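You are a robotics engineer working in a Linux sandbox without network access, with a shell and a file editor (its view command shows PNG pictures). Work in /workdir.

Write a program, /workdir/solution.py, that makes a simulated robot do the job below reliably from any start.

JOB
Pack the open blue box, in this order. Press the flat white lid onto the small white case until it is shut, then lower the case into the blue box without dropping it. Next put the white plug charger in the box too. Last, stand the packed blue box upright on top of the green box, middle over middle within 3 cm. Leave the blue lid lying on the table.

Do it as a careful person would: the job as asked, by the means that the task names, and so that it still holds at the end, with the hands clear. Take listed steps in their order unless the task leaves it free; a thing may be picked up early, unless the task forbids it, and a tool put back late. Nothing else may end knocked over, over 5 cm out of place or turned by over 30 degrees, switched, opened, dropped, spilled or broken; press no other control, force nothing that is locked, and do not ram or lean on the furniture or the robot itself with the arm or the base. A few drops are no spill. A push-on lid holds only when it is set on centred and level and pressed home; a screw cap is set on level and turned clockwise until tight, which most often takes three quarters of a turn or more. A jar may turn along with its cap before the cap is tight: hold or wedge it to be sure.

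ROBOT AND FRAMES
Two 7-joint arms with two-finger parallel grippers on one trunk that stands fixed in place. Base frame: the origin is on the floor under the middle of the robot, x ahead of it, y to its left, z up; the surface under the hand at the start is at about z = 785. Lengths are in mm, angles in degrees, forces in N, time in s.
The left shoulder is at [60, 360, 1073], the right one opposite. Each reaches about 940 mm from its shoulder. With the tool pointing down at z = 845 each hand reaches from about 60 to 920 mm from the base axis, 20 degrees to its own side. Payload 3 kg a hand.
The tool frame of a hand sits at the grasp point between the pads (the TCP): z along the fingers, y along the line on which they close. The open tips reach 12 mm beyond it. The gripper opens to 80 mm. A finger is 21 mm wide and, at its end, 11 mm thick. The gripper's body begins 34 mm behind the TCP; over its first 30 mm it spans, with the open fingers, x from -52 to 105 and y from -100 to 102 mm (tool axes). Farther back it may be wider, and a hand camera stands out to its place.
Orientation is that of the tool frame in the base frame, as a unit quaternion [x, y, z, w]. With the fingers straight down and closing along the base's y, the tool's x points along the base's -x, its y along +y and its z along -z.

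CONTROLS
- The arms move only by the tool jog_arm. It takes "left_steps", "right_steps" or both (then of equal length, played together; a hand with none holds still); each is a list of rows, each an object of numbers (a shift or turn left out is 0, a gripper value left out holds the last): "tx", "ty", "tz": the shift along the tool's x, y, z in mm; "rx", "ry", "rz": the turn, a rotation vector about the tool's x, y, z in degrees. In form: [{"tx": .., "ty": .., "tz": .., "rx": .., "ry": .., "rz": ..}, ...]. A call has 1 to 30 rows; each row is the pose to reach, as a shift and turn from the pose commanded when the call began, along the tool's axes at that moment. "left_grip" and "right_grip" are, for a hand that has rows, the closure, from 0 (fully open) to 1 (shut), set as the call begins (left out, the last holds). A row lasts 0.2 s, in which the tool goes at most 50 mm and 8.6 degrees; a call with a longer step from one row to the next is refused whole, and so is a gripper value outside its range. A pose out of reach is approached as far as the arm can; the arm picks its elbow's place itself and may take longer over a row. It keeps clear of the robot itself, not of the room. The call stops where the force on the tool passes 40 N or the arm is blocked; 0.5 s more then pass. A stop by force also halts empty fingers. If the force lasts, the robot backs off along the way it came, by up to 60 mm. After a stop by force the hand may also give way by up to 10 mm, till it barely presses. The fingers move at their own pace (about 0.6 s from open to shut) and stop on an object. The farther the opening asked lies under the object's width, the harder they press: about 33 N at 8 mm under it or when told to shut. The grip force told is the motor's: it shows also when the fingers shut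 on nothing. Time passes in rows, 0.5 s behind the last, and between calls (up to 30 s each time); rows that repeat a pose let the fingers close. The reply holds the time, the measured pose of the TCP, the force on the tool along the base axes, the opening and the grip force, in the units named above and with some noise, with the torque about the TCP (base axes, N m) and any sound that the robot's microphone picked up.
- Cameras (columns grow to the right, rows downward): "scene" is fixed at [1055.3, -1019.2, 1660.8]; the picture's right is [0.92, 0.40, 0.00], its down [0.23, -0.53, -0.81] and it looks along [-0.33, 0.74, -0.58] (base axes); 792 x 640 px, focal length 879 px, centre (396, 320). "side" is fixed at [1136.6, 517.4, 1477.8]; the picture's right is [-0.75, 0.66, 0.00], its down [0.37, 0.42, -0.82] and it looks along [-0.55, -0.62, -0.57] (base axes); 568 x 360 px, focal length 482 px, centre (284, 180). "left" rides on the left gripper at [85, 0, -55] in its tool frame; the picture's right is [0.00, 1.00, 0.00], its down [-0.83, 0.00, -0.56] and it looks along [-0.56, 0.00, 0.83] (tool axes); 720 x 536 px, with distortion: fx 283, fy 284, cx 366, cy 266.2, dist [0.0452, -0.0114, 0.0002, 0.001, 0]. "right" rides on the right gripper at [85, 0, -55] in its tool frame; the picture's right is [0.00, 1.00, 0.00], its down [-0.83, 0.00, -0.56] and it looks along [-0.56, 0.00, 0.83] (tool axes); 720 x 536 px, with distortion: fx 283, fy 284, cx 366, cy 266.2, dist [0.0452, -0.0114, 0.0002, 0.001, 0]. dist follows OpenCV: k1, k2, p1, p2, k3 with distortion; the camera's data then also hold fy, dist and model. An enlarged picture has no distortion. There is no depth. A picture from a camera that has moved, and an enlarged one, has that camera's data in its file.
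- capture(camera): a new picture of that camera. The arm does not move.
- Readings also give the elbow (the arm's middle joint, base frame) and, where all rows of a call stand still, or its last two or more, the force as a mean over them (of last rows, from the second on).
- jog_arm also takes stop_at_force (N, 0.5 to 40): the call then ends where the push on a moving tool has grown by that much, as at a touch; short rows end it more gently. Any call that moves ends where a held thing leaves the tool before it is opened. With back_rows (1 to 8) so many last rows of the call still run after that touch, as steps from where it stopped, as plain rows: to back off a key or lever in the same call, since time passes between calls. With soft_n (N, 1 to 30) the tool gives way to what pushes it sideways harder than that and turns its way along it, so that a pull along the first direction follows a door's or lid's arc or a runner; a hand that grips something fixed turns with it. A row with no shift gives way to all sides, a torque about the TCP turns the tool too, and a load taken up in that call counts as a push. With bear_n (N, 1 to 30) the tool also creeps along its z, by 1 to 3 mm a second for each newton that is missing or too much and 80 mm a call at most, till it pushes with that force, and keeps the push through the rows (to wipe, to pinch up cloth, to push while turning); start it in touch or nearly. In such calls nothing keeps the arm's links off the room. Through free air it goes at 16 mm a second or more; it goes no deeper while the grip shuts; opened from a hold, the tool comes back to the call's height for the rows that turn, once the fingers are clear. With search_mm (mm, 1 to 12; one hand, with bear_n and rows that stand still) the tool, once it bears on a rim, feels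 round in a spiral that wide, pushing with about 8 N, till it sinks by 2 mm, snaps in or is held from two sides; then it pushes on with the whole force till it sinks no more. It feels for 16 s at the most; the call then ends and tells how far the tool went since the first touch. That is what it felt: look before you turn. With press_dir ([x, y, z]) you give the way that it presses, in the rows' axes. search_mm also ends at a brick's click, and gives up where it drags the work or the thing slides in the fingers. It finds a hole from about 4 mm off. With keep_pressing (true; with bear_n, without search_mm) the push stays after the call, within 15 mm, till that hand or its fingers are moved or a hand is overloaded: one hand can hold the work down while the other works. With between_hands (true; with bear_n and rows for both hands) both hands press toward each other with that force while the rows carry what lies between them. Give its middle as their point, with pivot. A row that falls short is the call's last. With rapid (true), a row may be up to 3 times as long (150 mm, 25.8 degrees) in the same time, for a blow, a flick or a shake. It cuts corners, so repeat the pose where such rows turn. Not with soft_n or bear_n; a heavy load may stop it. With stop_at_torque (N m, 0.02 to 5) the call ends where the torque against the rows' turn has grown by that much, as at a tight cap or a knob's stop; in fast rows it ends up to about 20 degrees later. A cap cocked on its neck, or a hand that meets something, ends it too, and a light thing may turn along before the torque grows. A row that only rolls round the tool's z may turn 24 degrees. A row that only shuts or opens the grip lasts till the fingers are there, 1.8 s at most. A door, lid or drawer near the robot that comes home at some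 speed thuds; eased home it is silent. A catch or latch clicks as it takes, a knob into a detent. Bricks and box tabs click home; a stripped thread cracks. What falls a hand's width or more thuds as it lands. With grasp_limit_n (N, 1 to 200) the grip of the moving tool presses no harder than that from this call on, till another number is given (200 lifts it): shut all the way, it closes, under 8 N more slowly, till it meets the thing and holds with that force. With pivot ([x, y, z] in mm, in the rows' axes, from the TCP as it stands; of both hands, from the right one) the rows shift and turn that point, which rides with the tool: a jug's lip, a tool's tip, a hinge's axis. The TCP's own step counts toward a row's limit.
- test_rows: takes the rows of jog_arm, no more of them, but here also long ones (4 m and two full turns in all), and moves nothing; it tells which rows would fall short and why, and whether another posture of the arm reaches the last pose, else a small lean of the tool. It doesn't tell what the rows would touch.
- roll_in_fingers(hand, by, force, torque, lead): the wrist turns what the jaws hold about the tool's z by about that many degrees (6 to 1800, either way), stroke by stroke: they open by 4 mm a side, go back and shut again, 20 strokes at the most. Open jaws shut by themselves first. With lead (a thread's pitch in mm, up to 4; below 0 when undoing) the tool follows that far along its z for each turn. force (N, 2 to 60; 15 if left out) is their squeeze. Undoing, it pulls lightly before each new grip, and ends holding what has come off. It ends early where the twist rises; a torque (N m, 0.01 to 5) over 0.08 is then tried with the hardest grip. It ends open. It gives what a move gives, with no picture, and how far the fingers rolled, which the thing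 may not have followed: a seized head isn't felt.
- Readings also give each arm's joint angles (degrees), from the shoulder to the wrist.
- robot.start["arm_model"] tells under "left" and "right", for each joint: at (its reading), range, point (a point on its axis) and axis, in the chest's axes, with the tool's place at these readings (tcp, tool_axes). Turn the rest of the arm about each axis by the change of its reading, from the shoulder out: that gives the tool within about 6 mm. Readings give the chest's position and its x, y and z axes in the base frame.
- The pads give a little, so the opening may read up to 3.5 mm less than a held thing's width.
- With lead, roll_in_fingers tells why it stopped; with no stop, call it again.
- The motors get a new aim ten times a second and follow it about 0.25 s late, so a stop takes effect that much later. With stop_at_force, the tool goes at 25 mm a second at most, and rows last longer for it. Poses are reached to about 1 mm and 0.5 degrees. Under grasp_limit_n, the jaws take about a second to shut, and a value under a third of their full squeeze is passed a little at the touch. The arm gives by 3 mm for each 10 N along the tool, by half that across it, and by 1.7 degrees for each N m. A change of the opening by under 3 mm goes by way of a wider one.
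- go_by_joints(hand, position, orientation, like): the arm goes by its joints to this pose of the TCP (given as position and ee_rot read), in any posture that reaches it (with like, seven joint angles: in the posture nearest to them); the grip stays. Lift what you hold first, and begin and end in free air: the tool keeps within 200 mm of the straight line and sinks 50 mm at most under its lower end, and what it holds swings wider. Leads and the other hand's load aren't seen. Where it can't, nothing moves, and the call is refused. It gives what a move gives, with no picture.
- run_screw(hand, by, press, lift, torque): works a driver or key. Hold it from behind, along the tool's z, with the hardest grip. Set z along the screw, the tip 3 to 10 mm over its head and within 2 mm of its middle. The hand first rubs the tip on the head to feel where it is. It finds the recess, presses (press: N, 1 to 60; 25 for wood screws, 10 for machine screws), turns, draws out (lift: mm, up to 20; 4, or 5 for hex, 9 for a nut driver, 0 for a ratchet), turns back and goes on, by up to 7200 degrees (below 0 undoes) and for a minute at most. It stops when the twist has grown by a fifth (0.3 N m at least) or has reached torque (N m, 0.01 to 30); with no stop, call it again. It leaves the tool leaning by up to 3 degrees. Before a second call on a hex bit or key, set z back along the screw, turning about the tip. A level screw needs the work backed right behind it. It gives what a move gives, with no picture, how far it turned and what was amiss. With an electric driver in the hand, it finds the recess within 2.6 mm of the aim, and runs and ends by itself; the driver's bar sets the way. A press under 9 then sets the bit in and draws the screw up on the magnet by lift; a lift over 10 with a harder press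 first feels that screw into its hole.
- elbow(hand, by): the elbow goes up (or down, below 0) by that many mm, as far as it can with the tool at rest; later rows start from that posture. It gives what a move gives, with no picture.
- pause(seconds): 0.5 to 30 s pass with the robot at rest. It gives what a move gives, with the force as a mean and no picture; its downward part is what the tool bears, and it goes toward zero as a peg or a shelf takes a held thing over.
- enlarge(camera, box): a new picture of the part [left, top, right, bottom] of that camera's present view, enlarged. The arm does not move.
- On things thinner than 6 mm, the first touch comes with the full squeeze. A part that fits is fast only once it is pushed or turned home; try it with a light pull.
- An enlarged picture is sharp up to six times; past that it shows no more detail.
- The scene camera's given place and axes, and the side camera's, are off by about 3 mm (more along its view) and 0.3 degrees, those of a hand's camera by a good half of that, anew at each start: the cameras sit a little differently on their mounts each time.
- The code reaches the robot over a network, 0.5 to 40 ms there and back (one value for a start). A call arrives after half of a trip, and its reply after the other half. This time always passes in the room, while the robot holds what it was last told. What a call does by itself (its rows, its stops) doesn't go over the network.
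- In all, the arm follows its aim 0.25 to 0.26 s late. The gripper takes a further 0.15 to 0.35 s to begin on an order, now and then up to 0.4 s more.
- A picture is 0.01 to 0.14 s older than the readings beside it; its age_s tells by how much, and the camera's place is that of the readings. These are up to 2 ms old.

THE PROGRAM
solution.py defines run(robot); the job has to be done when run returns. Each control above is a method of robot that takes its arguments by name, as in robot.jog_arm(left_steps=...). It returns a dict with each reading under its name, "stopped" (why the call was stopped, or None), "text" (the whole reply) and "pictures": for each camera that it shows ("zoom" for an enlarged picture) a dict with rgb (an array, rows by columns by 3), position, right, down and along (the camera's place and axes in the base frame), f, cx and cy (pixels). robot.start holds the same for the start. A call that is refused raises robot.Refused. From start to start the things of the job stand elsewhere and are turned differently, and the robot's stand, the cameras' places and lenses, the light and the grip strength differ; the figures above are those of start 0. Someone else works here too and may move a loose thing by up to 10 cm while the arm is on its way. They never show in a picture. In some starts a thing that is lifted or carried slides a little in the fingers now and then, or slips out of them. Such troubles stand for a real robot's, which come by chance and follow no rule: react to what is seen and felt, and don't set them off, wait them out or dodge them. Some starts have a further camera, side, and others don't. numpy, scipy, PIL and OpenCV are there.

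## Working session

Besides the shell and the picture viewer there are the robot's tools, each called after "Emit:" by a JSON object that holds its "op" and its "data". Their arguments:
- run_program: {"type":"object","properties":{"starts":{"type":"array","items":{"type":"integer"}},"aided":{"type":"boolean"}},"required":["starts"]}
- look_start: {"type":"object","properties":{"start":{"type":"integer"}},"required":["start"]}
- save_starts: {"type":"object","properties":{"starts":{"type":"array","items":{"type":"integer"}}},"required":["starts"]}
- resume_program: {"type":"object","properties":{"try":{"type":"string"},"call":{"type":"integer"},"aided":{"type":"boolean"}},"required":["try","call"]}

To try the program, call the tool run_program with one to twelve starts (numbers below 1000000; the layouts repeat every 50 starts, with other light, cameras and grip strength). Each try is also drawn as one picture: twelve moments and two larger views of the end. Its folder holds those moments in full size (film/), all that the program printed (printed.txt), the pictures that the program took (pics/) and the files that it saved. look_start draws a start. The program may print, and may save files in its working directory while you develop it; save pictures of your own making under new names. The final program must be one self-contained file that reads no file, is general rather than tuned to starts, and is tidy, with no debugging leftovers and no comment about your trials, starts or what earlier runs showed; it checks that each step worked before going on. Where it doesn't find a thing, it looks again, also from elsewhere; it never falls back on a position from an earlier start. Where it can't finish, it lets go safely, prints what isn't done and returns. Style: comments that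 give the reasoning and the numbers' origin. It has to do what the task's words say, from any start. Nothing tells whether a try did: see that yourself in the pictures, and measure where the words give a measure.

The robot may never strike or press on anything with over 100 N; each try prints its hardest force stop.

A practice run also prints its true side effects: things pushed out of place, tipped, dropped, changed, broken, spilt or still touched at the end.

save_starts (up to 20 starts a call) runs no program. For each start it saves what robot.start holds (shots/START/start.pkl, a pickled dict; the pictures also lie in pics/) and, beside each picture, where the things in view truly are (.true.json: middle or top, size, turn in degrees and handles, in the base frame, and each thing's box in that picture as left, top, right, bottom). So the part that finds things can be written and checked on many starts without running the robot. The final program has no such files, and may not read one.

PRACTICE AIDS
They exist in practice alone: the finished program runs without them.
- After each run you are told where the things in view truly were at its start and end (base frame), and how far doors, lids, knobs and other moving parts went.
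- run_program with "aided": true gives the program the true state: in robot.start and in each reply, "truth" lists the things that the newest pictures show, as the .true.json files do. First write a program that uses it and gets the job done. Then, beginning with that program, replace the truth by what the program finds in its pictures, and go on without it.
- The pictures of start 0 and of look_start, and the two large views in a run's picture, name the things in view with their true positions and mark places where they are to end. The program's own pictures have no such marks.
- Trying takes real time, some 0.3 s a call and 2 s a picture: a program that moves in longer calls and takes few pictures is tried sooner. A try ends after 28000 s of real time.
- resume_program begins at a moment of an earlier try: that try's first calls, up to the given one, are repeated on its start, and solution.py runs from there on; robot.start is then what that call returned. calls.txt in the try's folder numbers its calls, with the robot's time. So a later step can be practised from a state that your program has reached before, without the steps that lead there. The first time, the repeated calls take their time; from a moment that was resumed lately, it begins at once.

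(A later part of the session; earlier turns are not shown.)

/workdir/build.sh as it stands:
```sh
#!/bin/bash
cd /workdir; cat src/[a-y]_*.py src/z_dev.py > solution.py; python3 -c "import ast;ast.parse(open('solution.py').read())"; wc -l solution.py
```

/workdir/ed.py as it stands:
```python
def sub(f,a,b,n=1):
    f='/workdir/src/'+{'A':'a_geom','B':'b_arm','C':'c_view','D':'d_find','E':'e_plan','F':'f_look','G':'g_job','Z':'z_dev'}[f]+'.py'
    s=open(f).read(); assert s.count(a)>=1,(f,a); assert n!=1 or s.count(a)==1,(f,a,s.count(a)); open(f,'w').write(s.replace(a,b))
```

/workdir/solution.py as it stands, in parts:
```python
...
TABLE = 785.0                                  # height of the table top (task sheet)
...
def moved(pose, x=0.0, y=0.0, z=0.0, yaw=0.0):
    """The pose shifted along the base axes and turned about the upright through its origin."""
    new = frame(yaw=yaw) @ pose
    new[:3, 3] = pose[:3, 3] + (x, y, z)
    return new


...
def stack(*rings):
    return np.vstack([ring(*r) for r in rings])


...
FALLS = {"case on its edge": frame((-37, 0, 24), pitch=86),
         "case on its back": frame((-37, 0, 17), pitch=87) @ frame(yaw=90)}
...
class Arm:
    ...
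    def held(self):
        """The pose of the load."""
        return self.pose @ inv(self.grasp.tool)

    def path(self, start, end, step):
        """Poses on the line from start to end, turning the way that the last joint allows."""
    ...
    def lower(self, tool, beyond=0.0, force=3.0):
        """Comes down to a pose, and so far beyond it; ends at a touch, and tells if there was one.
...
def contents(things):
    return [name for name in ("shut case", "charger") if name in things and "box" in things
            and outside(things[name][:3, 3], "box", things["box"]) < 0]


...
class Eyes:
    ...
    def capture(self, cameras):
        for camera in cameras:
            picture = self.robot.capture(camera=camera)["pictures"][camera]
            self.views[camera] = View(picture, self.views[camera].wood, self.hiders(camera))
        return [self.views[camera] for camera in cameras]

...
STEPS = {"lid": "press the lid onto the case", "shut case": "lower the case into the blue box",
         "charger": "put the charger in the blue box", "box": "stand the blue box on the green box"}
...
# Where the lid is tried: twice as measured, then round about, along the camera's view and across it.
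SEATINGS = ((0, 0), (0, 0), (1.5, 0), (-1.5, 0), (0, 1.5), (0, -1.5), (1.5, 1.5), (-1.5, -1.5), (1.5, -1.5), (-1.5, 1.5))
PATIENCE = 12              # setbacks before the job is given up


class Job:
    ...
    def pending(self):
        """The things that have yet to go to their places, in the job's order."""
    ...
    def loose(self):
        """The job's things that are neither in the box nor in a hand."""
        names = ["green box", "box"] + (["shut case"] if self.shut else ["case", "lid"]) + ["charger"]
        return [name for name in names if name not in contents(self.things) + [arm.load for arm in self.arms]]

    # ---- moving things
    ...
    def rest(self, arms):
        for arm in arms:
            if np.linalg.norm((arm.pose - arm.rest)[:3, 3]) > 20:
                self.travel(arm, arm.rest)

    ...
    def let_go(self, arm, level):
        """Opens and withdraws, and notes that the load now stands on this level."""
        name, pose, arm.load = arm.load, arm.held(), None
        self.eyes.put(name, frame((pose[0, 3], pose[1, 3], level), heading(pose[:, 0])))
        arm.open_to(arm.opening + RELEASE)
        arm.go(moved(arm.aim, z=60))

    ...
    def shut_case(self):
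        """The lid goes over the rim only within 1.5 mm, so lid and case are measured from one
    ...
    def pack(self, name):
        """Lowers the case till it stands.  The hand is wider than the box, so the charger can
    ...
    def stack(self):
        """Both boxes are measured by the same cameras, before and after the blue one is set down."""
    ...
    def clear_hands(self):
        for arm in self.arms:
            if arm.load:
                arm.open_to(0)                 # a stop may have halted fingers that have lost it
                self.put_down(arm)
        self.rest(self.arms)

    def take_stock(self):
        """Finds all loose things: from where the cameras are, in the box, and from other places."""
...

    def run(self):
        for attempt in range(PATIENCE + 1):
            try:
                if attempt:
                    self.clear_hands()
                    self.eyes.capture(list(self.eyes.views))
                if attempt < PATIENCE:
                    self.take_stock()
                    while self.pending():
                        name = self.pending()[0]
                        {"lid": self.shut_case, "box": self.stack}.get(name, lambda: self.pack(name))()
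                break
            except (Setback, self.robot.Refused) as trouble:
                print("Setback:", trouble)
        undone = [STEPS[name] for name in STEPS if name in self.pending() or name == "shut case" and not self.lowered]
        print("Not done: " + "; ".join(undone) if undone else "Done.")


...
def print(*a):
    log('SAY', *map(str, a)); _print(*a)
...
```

```bash
cd /workdir && cat > /tmp/e2.py <<'EOF'
import sys; sys.path.insert(0, '/workdir')
from ed import sub
sub('G', '''        return [name for name in names if name not in contents(self.things) + [arm.load for arm in self.arms]]
''', '''        loads = ["shut case" if arm.load in FALLS else arm.load for arm in self.arms]
        return [name for name in names if name not in contents(self.things) + loads]
''')
sub('G', '''    def run(self):
        for attempt in range(PATIENCE + 1):
            try:
                if attempt:
                    self.clear_hands()
                    self.eyes.capture(list(self.eyes.views))
                if attempt < PATIENCE:
                    self.take_stock()
                    while self.pending():
                        name = self.pending()[0]
                        {"lid": self.shut_case, "box": self.stack}.get(name, lambda: self.pack(name))()
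                break
            except (Setback, self.robot.Refused) as trouble:
                print("Setback:", trouble)
        undone = [STEPS[name] for name in STEPS if name in self.pending() or name == "shut case" and not self.lowered]
        print("Not done: " + "; ".join(undone) if undone else "Done.")
''', '''    def work(self):
        self.take_stock()
        while self.pending():
            name = self.pending()[0]
            if name == "lid":
                self.shut_case()
            elif name == "box":
                self.stack()
            else:
                self.pack(name)

    def resume(self):
        self.clear_hands()
        self.eyes.capture(list(self.eyes.views))
        self.work()

    def unload(self):
        """The last resort: each load goes straight down till something bears it."""
        for arm in self.arms:
            if arm.load:
                arm.lower(moved(arm.aim, z=TABLE + 12 - arm.aim[2, 3]))
                self.let_go(arm, arm.held()[2, 3])
        self.rest(self.arms)

    def succeeds(self, action):
        try:
            action()
        except (Setback, self.robot.Refused) as trouble:
            print("Setback:", trouble)
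            return False
        return True

    def run(self):
        if not any(self.succeeds(action) for action in [self.work] + [self.resume] * PATIENCE):
            if not self.succeeds(self.clear_hands):
                self.succeeds(self.unload)
        undone = [step for name, step in STEPS.items()
                  if name in self.pending() or name == "shut case" and not self.lowered]
        print("Not done: " + "; ".join(undone) if undone else "Done.")
''')
sub('G', '''SEATINGS = ((0, 0), (0, 0), (1.5, 0), (-1.5, 0), (0, 1.5), (0, -1.5), (1.5, 1.5), (-1.5, -1.5), (1.5, -1.5), (-1.5, 1.5))
PATIENCE = 12              # setbacks before the job is given up
''', '''SEATINGS = 1.5 * np.array([(0, 0), (0, 0), (1, 0), (-1, 0), (0, 1), (0, -1), (1, 1), (-1, -1), (1, -1), (-1, 1)])
PATIENCE = 12              # fresh attempts before the job is given up
''')
EOF
python3 /tmp/e2.py && ./build.sh && cat src/z_topple.txt >> solution.py
```

```text
1539 solution.py
```

Emit:
{"op": "run_program", "data": {"starts": [21,24,25,19,26,32], "aided": true}}

```text
start 21: the program ran to its end; ended at 243 s after 134 calls; force stops 0; side effects: none; picture: runs/030_start21/film.png
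truly, at the start (base frame, mm): small case middle [697.0, -55.0, 820.0], turned 176.0 degrees; box middle [600.0, -189.0, 833.0], turned -120.0 degrees; plug charger middle [861.0, -159.0, 797.0], turned 29.0 degrees; box middle [314.0, -66.0, 824.0], turned -173.0 degrees; stop button middle [794.0, 308.0, 884.0], slid to 0.0 (shut 0.0, open 6.0); curled paper middle [580.0, -539.0, 803.0]; box lid middle [280.0, -400.0, 798.0], turned 90.0 degrees
truly, at the end (base frame, mm): small case middle [349.0, -59.0, 903.0], turned -173.0 degrees; box middle [315.0, -64.0, 912.0], turned -82.0 degrees; plug charger middle [287.0, -68.0, 880.0], turned 8.0 degrees; box middle [314.0, -66.0, 824.0], turned -173.0 degrees; box lid middle [280.0, -400.0, 798.0], turned 90.0 degrees; curled paper middle [580.0, -539.0, 803.0]
truly, parts that move: stop button slides from 0 (shut) to 6 (open) mm: 0 at the start, 0 to 0 on the way, 0 at the end; right table drawer slides from 0 (shut) to 340 (open) mm: 0 at the start, 0 to 0 on the way, 0 at the end; middle table drawer slides from 0 (shut) to 340 (open) mm: 0 at the start, 0 to 0 on the way, 0 at the end
INJECT ry 1 (694.3 -55.6 785.7 y-4.2 t0)
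Setback: the shut case slipped out of the fingers
Done.

start 24: the program ran to its end; ended at 2898 s after 1567 calls; force stops 0; side effects: none; picture: runs/030_start24/film.png
truly, at the start (base frame, mm): small case middle [703.0, 104.0, 820.0], turned 0.0 degrees; box middle [793.0, -333.0, 833.0], turned 31.0 degrees; plug charger middle [764.0, -77.0, 797.0], turned -164.0 degrees; box middle [581.0, -121.0, 824.0], turned -157.0 degrees; stop button middle [794.0, 408.0, 884.0], slid to 0.0 (shut 0.0, open 6.0); curled paper middle [580.0, -439.0, 803.0]; small case lid middle [820.0, 136.0, 790.0], turned 90.0 degrees; stop button box middle [827.0, 423.0, 827.0], turned 24.0 degrees
truly, at the end (base frame, mm): small case middle [685.0, 94.0, 812.0], turned -68.0 degrees; box middle [793.0, -333.0, 833.0], turned 31.0 degrees; plug charger middle [764.0, -77.0, 797.0], turned -164.0 degrees; box middle [581.0, -121.0, 824.0], turned -157.0 degrees; box lid middle [320.0, -414.0, 798.0], turned 90.0 degrees; curled paper middle [580.0, -439.0, 803.0]; turntable switch middle [546.0, -715.0, 835.0], turned to -9.0 degrees (shut -9.0, open 9.0); turntable platter middle [410.0, -780.0, 837.0], turned to -0.0 degrees (shut 0.0, open 360.0); scan turntable middle [435.0, -780.0, 809.0], turned 90.0 degrees
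truly, parts that move: stop button slides from 0 (shut) to 6 (open) mm: 0 at the start, 0 to 0 on the way, 0 at the end; turntable switch turns from -9 (shut) to 9 (open) degrees: -9 at the start, -9 to -9 on the way, -9 at the end; turntable platter turns from 0 (shut) to 360 (open) degrees: -0 at the start, -0 to -0 on the way, -0 at the end; right table drawer slides from 0 (shut) to 340 (open) mm: 0 at the start, 0 to 0 on the way, 0 at the end; middle table drawer slides from 0 (shut) to 340 (open) mm: 0 at the start, 0 to 0 on the way, 0 at the end
INJECT ry -1 (706.0 105.9 785.7 y-180.0 t0)
Setback: the shut case slipped out of the fingers
Setback: the shut case is not where it was
Setback: not found: shut case
Setback: the shut case is not where it was
Setback: not found: shut case
Setback: the shut case is not where it was
Setback: not found: shut case
Setback: the shut case is not where it was
Setback: not found: shut case
Setback: the shut case is not where it was
Setback: not found: shut case
Setback: the shut case is not where it was
Setback: not found: shut case
Not done: lower the case into the blue box; put the charger in the blue box; stand the blue box on the green box

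start 25: the program ran to its end; ended at 255 s after 138 calls; force stops 0; side effects: none; picture: runs/030_start25/film.png
truly, at the start (base frame, mm): small case middle [400.0, -167.0, 820.0], turned -36.0 degrees; box middle [632.0, 154.0, 833.0], turned 172.0 degrees; plug charger middle [594.0, -193.0, 797.0], turned -160.0 degrees; box middle [779.0, -467.0, 824.0], turned -62.0 degrees; stop button middle [506.0, -458.0, 884.0], slid to 0.0 (shut 0.0, open 6.0); small case lid middle [442.0, -300.0, 790.0], turned -90.0 degrees; stop button box middle [473.0, -472.0, 827.0], turned -156.0 degrees; curled paper middle [720.0, 389.0, 803.0]; box lid middle [942.0, 250.0, 798.0], turned -90.0 degrees
truly, at the end (base frame, mm): small case middle [747.0, -485.0, 903.0], turned 28.0 degrees; box middle [777.0, -468.0, 912.0], turned 118.0 degrees; plug charger middle [805.0, -452.0, 880.0], turned -152.0 degrees; box middle [779.0, -467.0, 824.0], turned -63.0 degrees; stop button middle [506.0, -458.0, 884.0], slid to 0.0 (shut 0.0, open 6.0); stop button box middle [473.0, -472.0, 827.0], turned -156.0 degrees; small case lid middle [747.0, -485.0, 938.0], turned 28.0 degrees
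truly, parts that move: stop button slides from 0 (shut) to 6 (open) mm: 0 at the start, 0 to 0 on the way, 0 at the end; right table drawer slides from 0 (shut) to 340 (open) mm: 0 at the start, 0 to 0 on the way, 0 at the end; middle table drawer slides from 0 (shut) to 340 (open) mm: 0 at the start, 0 to 0 on the way, 0 at the end
INJECT rx 1 (401.0 -167.1 785.5 y-216.3 t0)
Setback: the shut case slipped out of the fingers
Setback: the charger is not where it was
Done.

start 19: the program ran to its end; ended at 780 s after 363 calls; force stops 0; side effects: none; picture: runs/030_start19/film.png
truly, at the start (base frame, mm): small case middle [716.0, 110.0, 820.0], turned -151.0 degrees; box middle [564.0, 206.0, 833.0], turned 25.0 degrees; plug charger middle [377.0, -26.0, 797.0], turned -169.0 degrees; box middle [757.0, -223.0, 824.0], turned -3.0 degrees; small case lid middle [430.0, -97.0, 790.0], turned -90.0 degrees; stop button middle [456.0, -408.0, 884.0], slid to 0.0 (shut 0.0, open 6.0); stop button box middle [423.0, -422.0, 827.0], turned -156.0 degrees
truly, at the end (base frame, mm): small case middle [700.0, 0.0, 804.0], turned -179.0 degrees; box middle [563.0, 207.0, 833.0], turned 25.0 degrees; plug charger middle [377.0, -26.0, 797.0], turned -169.0 degrees; box middle [757.0, -224.0, 824.0], turned -2.0 degrees; stop button middle [456.0, -408.0, 884.0], slid to 0.0 (shut 0.0, open 6.0); stop button box middle [423.0, -422.0, 827.0], turned -156.0 degrees; curled paper middle [670.0, 439.0, 803.0]
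truly, parts that move: stop button slides from 0 (shut) to 6 (open) mm: 0 at the start, 0 to 0 on the way, 0 at the end; right table drawer slides from 0 (shut) to 340 (open) mm: 0 at the start, 0 to 0 on the way, 0 at the end
INJECT rx -1 (716.3 112.3 784.4 y29.3 t0)
Setback: the shut case slipped out of the fingers
Setback: the fingers met something on their way to the case on its back
Setback: the fingers met something on their way to the case on its back
Setback: the fingers met something on their way to the case on its back
Setback: the fingers met something on their way to the case on its back
Setback: the fingers met something on their way to the case on its back
Setback: the fingers met something on their way to the case on its back
Setback: the fingers met something on their way to the case on its back
Setback: the fingers met something on their way to the case on its back
Setback: the fingers met something on their way to the case on its back
Setback: the fingers met something on their way to the case on its back
Setback: the fingers met something on their way to the case on its back
Setback: the fingers met something on their way to the case on its back
Not done: lower the case into the blue box; put the charger in the blue box; stand the blue box on the green box

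start 26: the program ran to its end; ended at 245 s after 134 calls; force stops 0; side effects: none; picture: runs/030_start26/film.png
truly, at the start (base frame, mm): small case middle [666.0, 242.0, 820.0], turned 120.0 degrees; box middle [398.0, -228.0, 833.0], turned 114.0 degrees; plug charger middle [727.0, -136.0, 797.0], turned 65.0 degrees; box middle [296.0, 126.0, 824.0], turned -123.0 degrees; stop button middle [794.0, 408.0, 884.0], slid to 0.0 (shut 0.0, open 6.0); box lid middle [320.0, -413.0, 798.0], turned 90.0 degrees; curled paper middle [580.0, -439.0, 803.0]
truly, at the end (base frame, mm): small case middle [312.0, 160.0, 903.0], turned -123.0 degrees; box middle [292.0, 130.0, 912.0], turned 146.0 degrees; plug charger middle [276.0, 105.0, 880.0], turned 56.0 degrees; box middle [296.0, 126.0, 824.0], turned -123.0 degrees; box lid middle [320.0, -413.0, 798.0], turned 90.0 degrees; small case lid middle [312.0, 160.0, 938.0], turned -124.0 degrees; curled paper middle [580.0, -439.0, 803.0]; turntable switch middle [546.0, -715.0, 835.0], turned to -9.0 degrees (shut -9.0, open 9.0); turntable platter middle [410.0, -780.0, 837.0], turned to -0.0 degrees (shut 0.0, open 360.0); scan turntable middle [435.0, -780.0, 809.0], turned 90.0 degrees
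truly, parts that move: stop button slides from 0 (shut) to 6 (open) mm: 0 at the start, 0 to 0 on the way, 0 at the end; turntable switch turns from -9 (shut) to 9 (open) degrees: -9 at the start, -9 to -9 on the way, -9 at the end; turntable platter turns from 0 (shut) to 360 (open) degrees: -0 at the start, -0 to -0 on the way, -0 at the end; right table drawer slides from 0 (shut) to 340 (open) mm: 0 at the start, 0 to 0 on the way, 0 at the end; middle table drawer slides from 0 (shut) to 340 (open) mm: 0 at the start, 0 to 0 on the way, 0 at the end
INJECT ry 1 (668.1 238.7 784.5 y-239.7 t0)
Setback: the shut case slipped out of the fingers
Done.

start 32: the program ran to its end; ended at 260 s after 147 calls; force stops 0; side effects: none; picture: runs/030_start32/film.png
truly, at the start (base frame, mm): small case middle [600.0, -42.0, 820.0], turned -58.0 degrees; box middle [782.0, -149.0, 833.0], turned 107.0 degrees; plug charger middle [849.0, -366.0, 797.0], turned -65.0 degrees; box middle [521.0, 123.0, 824.0], turned -65.0 degrees; stop button middle [794.0, 358.0, 884.0], slid to 0.0 (shut 0.0, open 6.0); curled paper middle [580.0, -489.0, 803.0]; small case lid middle [820.0, 40.0, 790.0], turned 90.0 degrees; stop button box middle [827.0, 372.0, 827.0], turned 24.0 degrees
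truly, at the end (base frame, mm): small case middle [553.0, 139.0, 903.0], turned 23.0 degrees; box middle [519.0, 126.0, 912.0], turned 113.0 degrees; plug charger middle [493.0, 114.0, 880.0], turned 23.0 degrees; box middle [521.0, 123.0, 824.0], turned -65.0 degrees; box lid middle [320.0, -510.0, 798.0], turned 90.0 degrees; curled paper middle [580.0, -489.0, 803.0]; small case lid middle [553.0, 139.0, 938.0], turned -157.0 degrees; turntable switch middle [545.0, -765.0, 835.0], turned to -9.0 degrees (shut -9.0, open 9.0); turntable platter middle [410.0, -830.0, 837.0], turned to -0.0 degrees (shut 0.0, open 360.0)
truly, parts that move: stop button slides from 0 (shut) to 6 (open) mm: 0 at the start, 0 to 0 on the way, 0 at the end; turntable switch turns from -9 (shut) to 9 (open) degrees: -9 at the start, -9 to -9 on the way, -9 at the end; right table drawer slides from 0 (shut) to 340 (open) mm: 0 at the start, 0 to 0 on the way, 0 at the end; turntable platter turns from 0 (shut) to 360 (open) degrees: -0 at the start, -0 to -0 on the way, -0 at the end; middle table drawer slides from 0 (shut) to 340 (open) mm: 0 at the start, 0 to 0 on the way, 0 at the end
INJECT ry -1 (599.6 -41.1 785.5 y-237.8 t0)
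Setback: the shut case slipped out of the fingers
Setback: the shut case is not where it was
Done.
```

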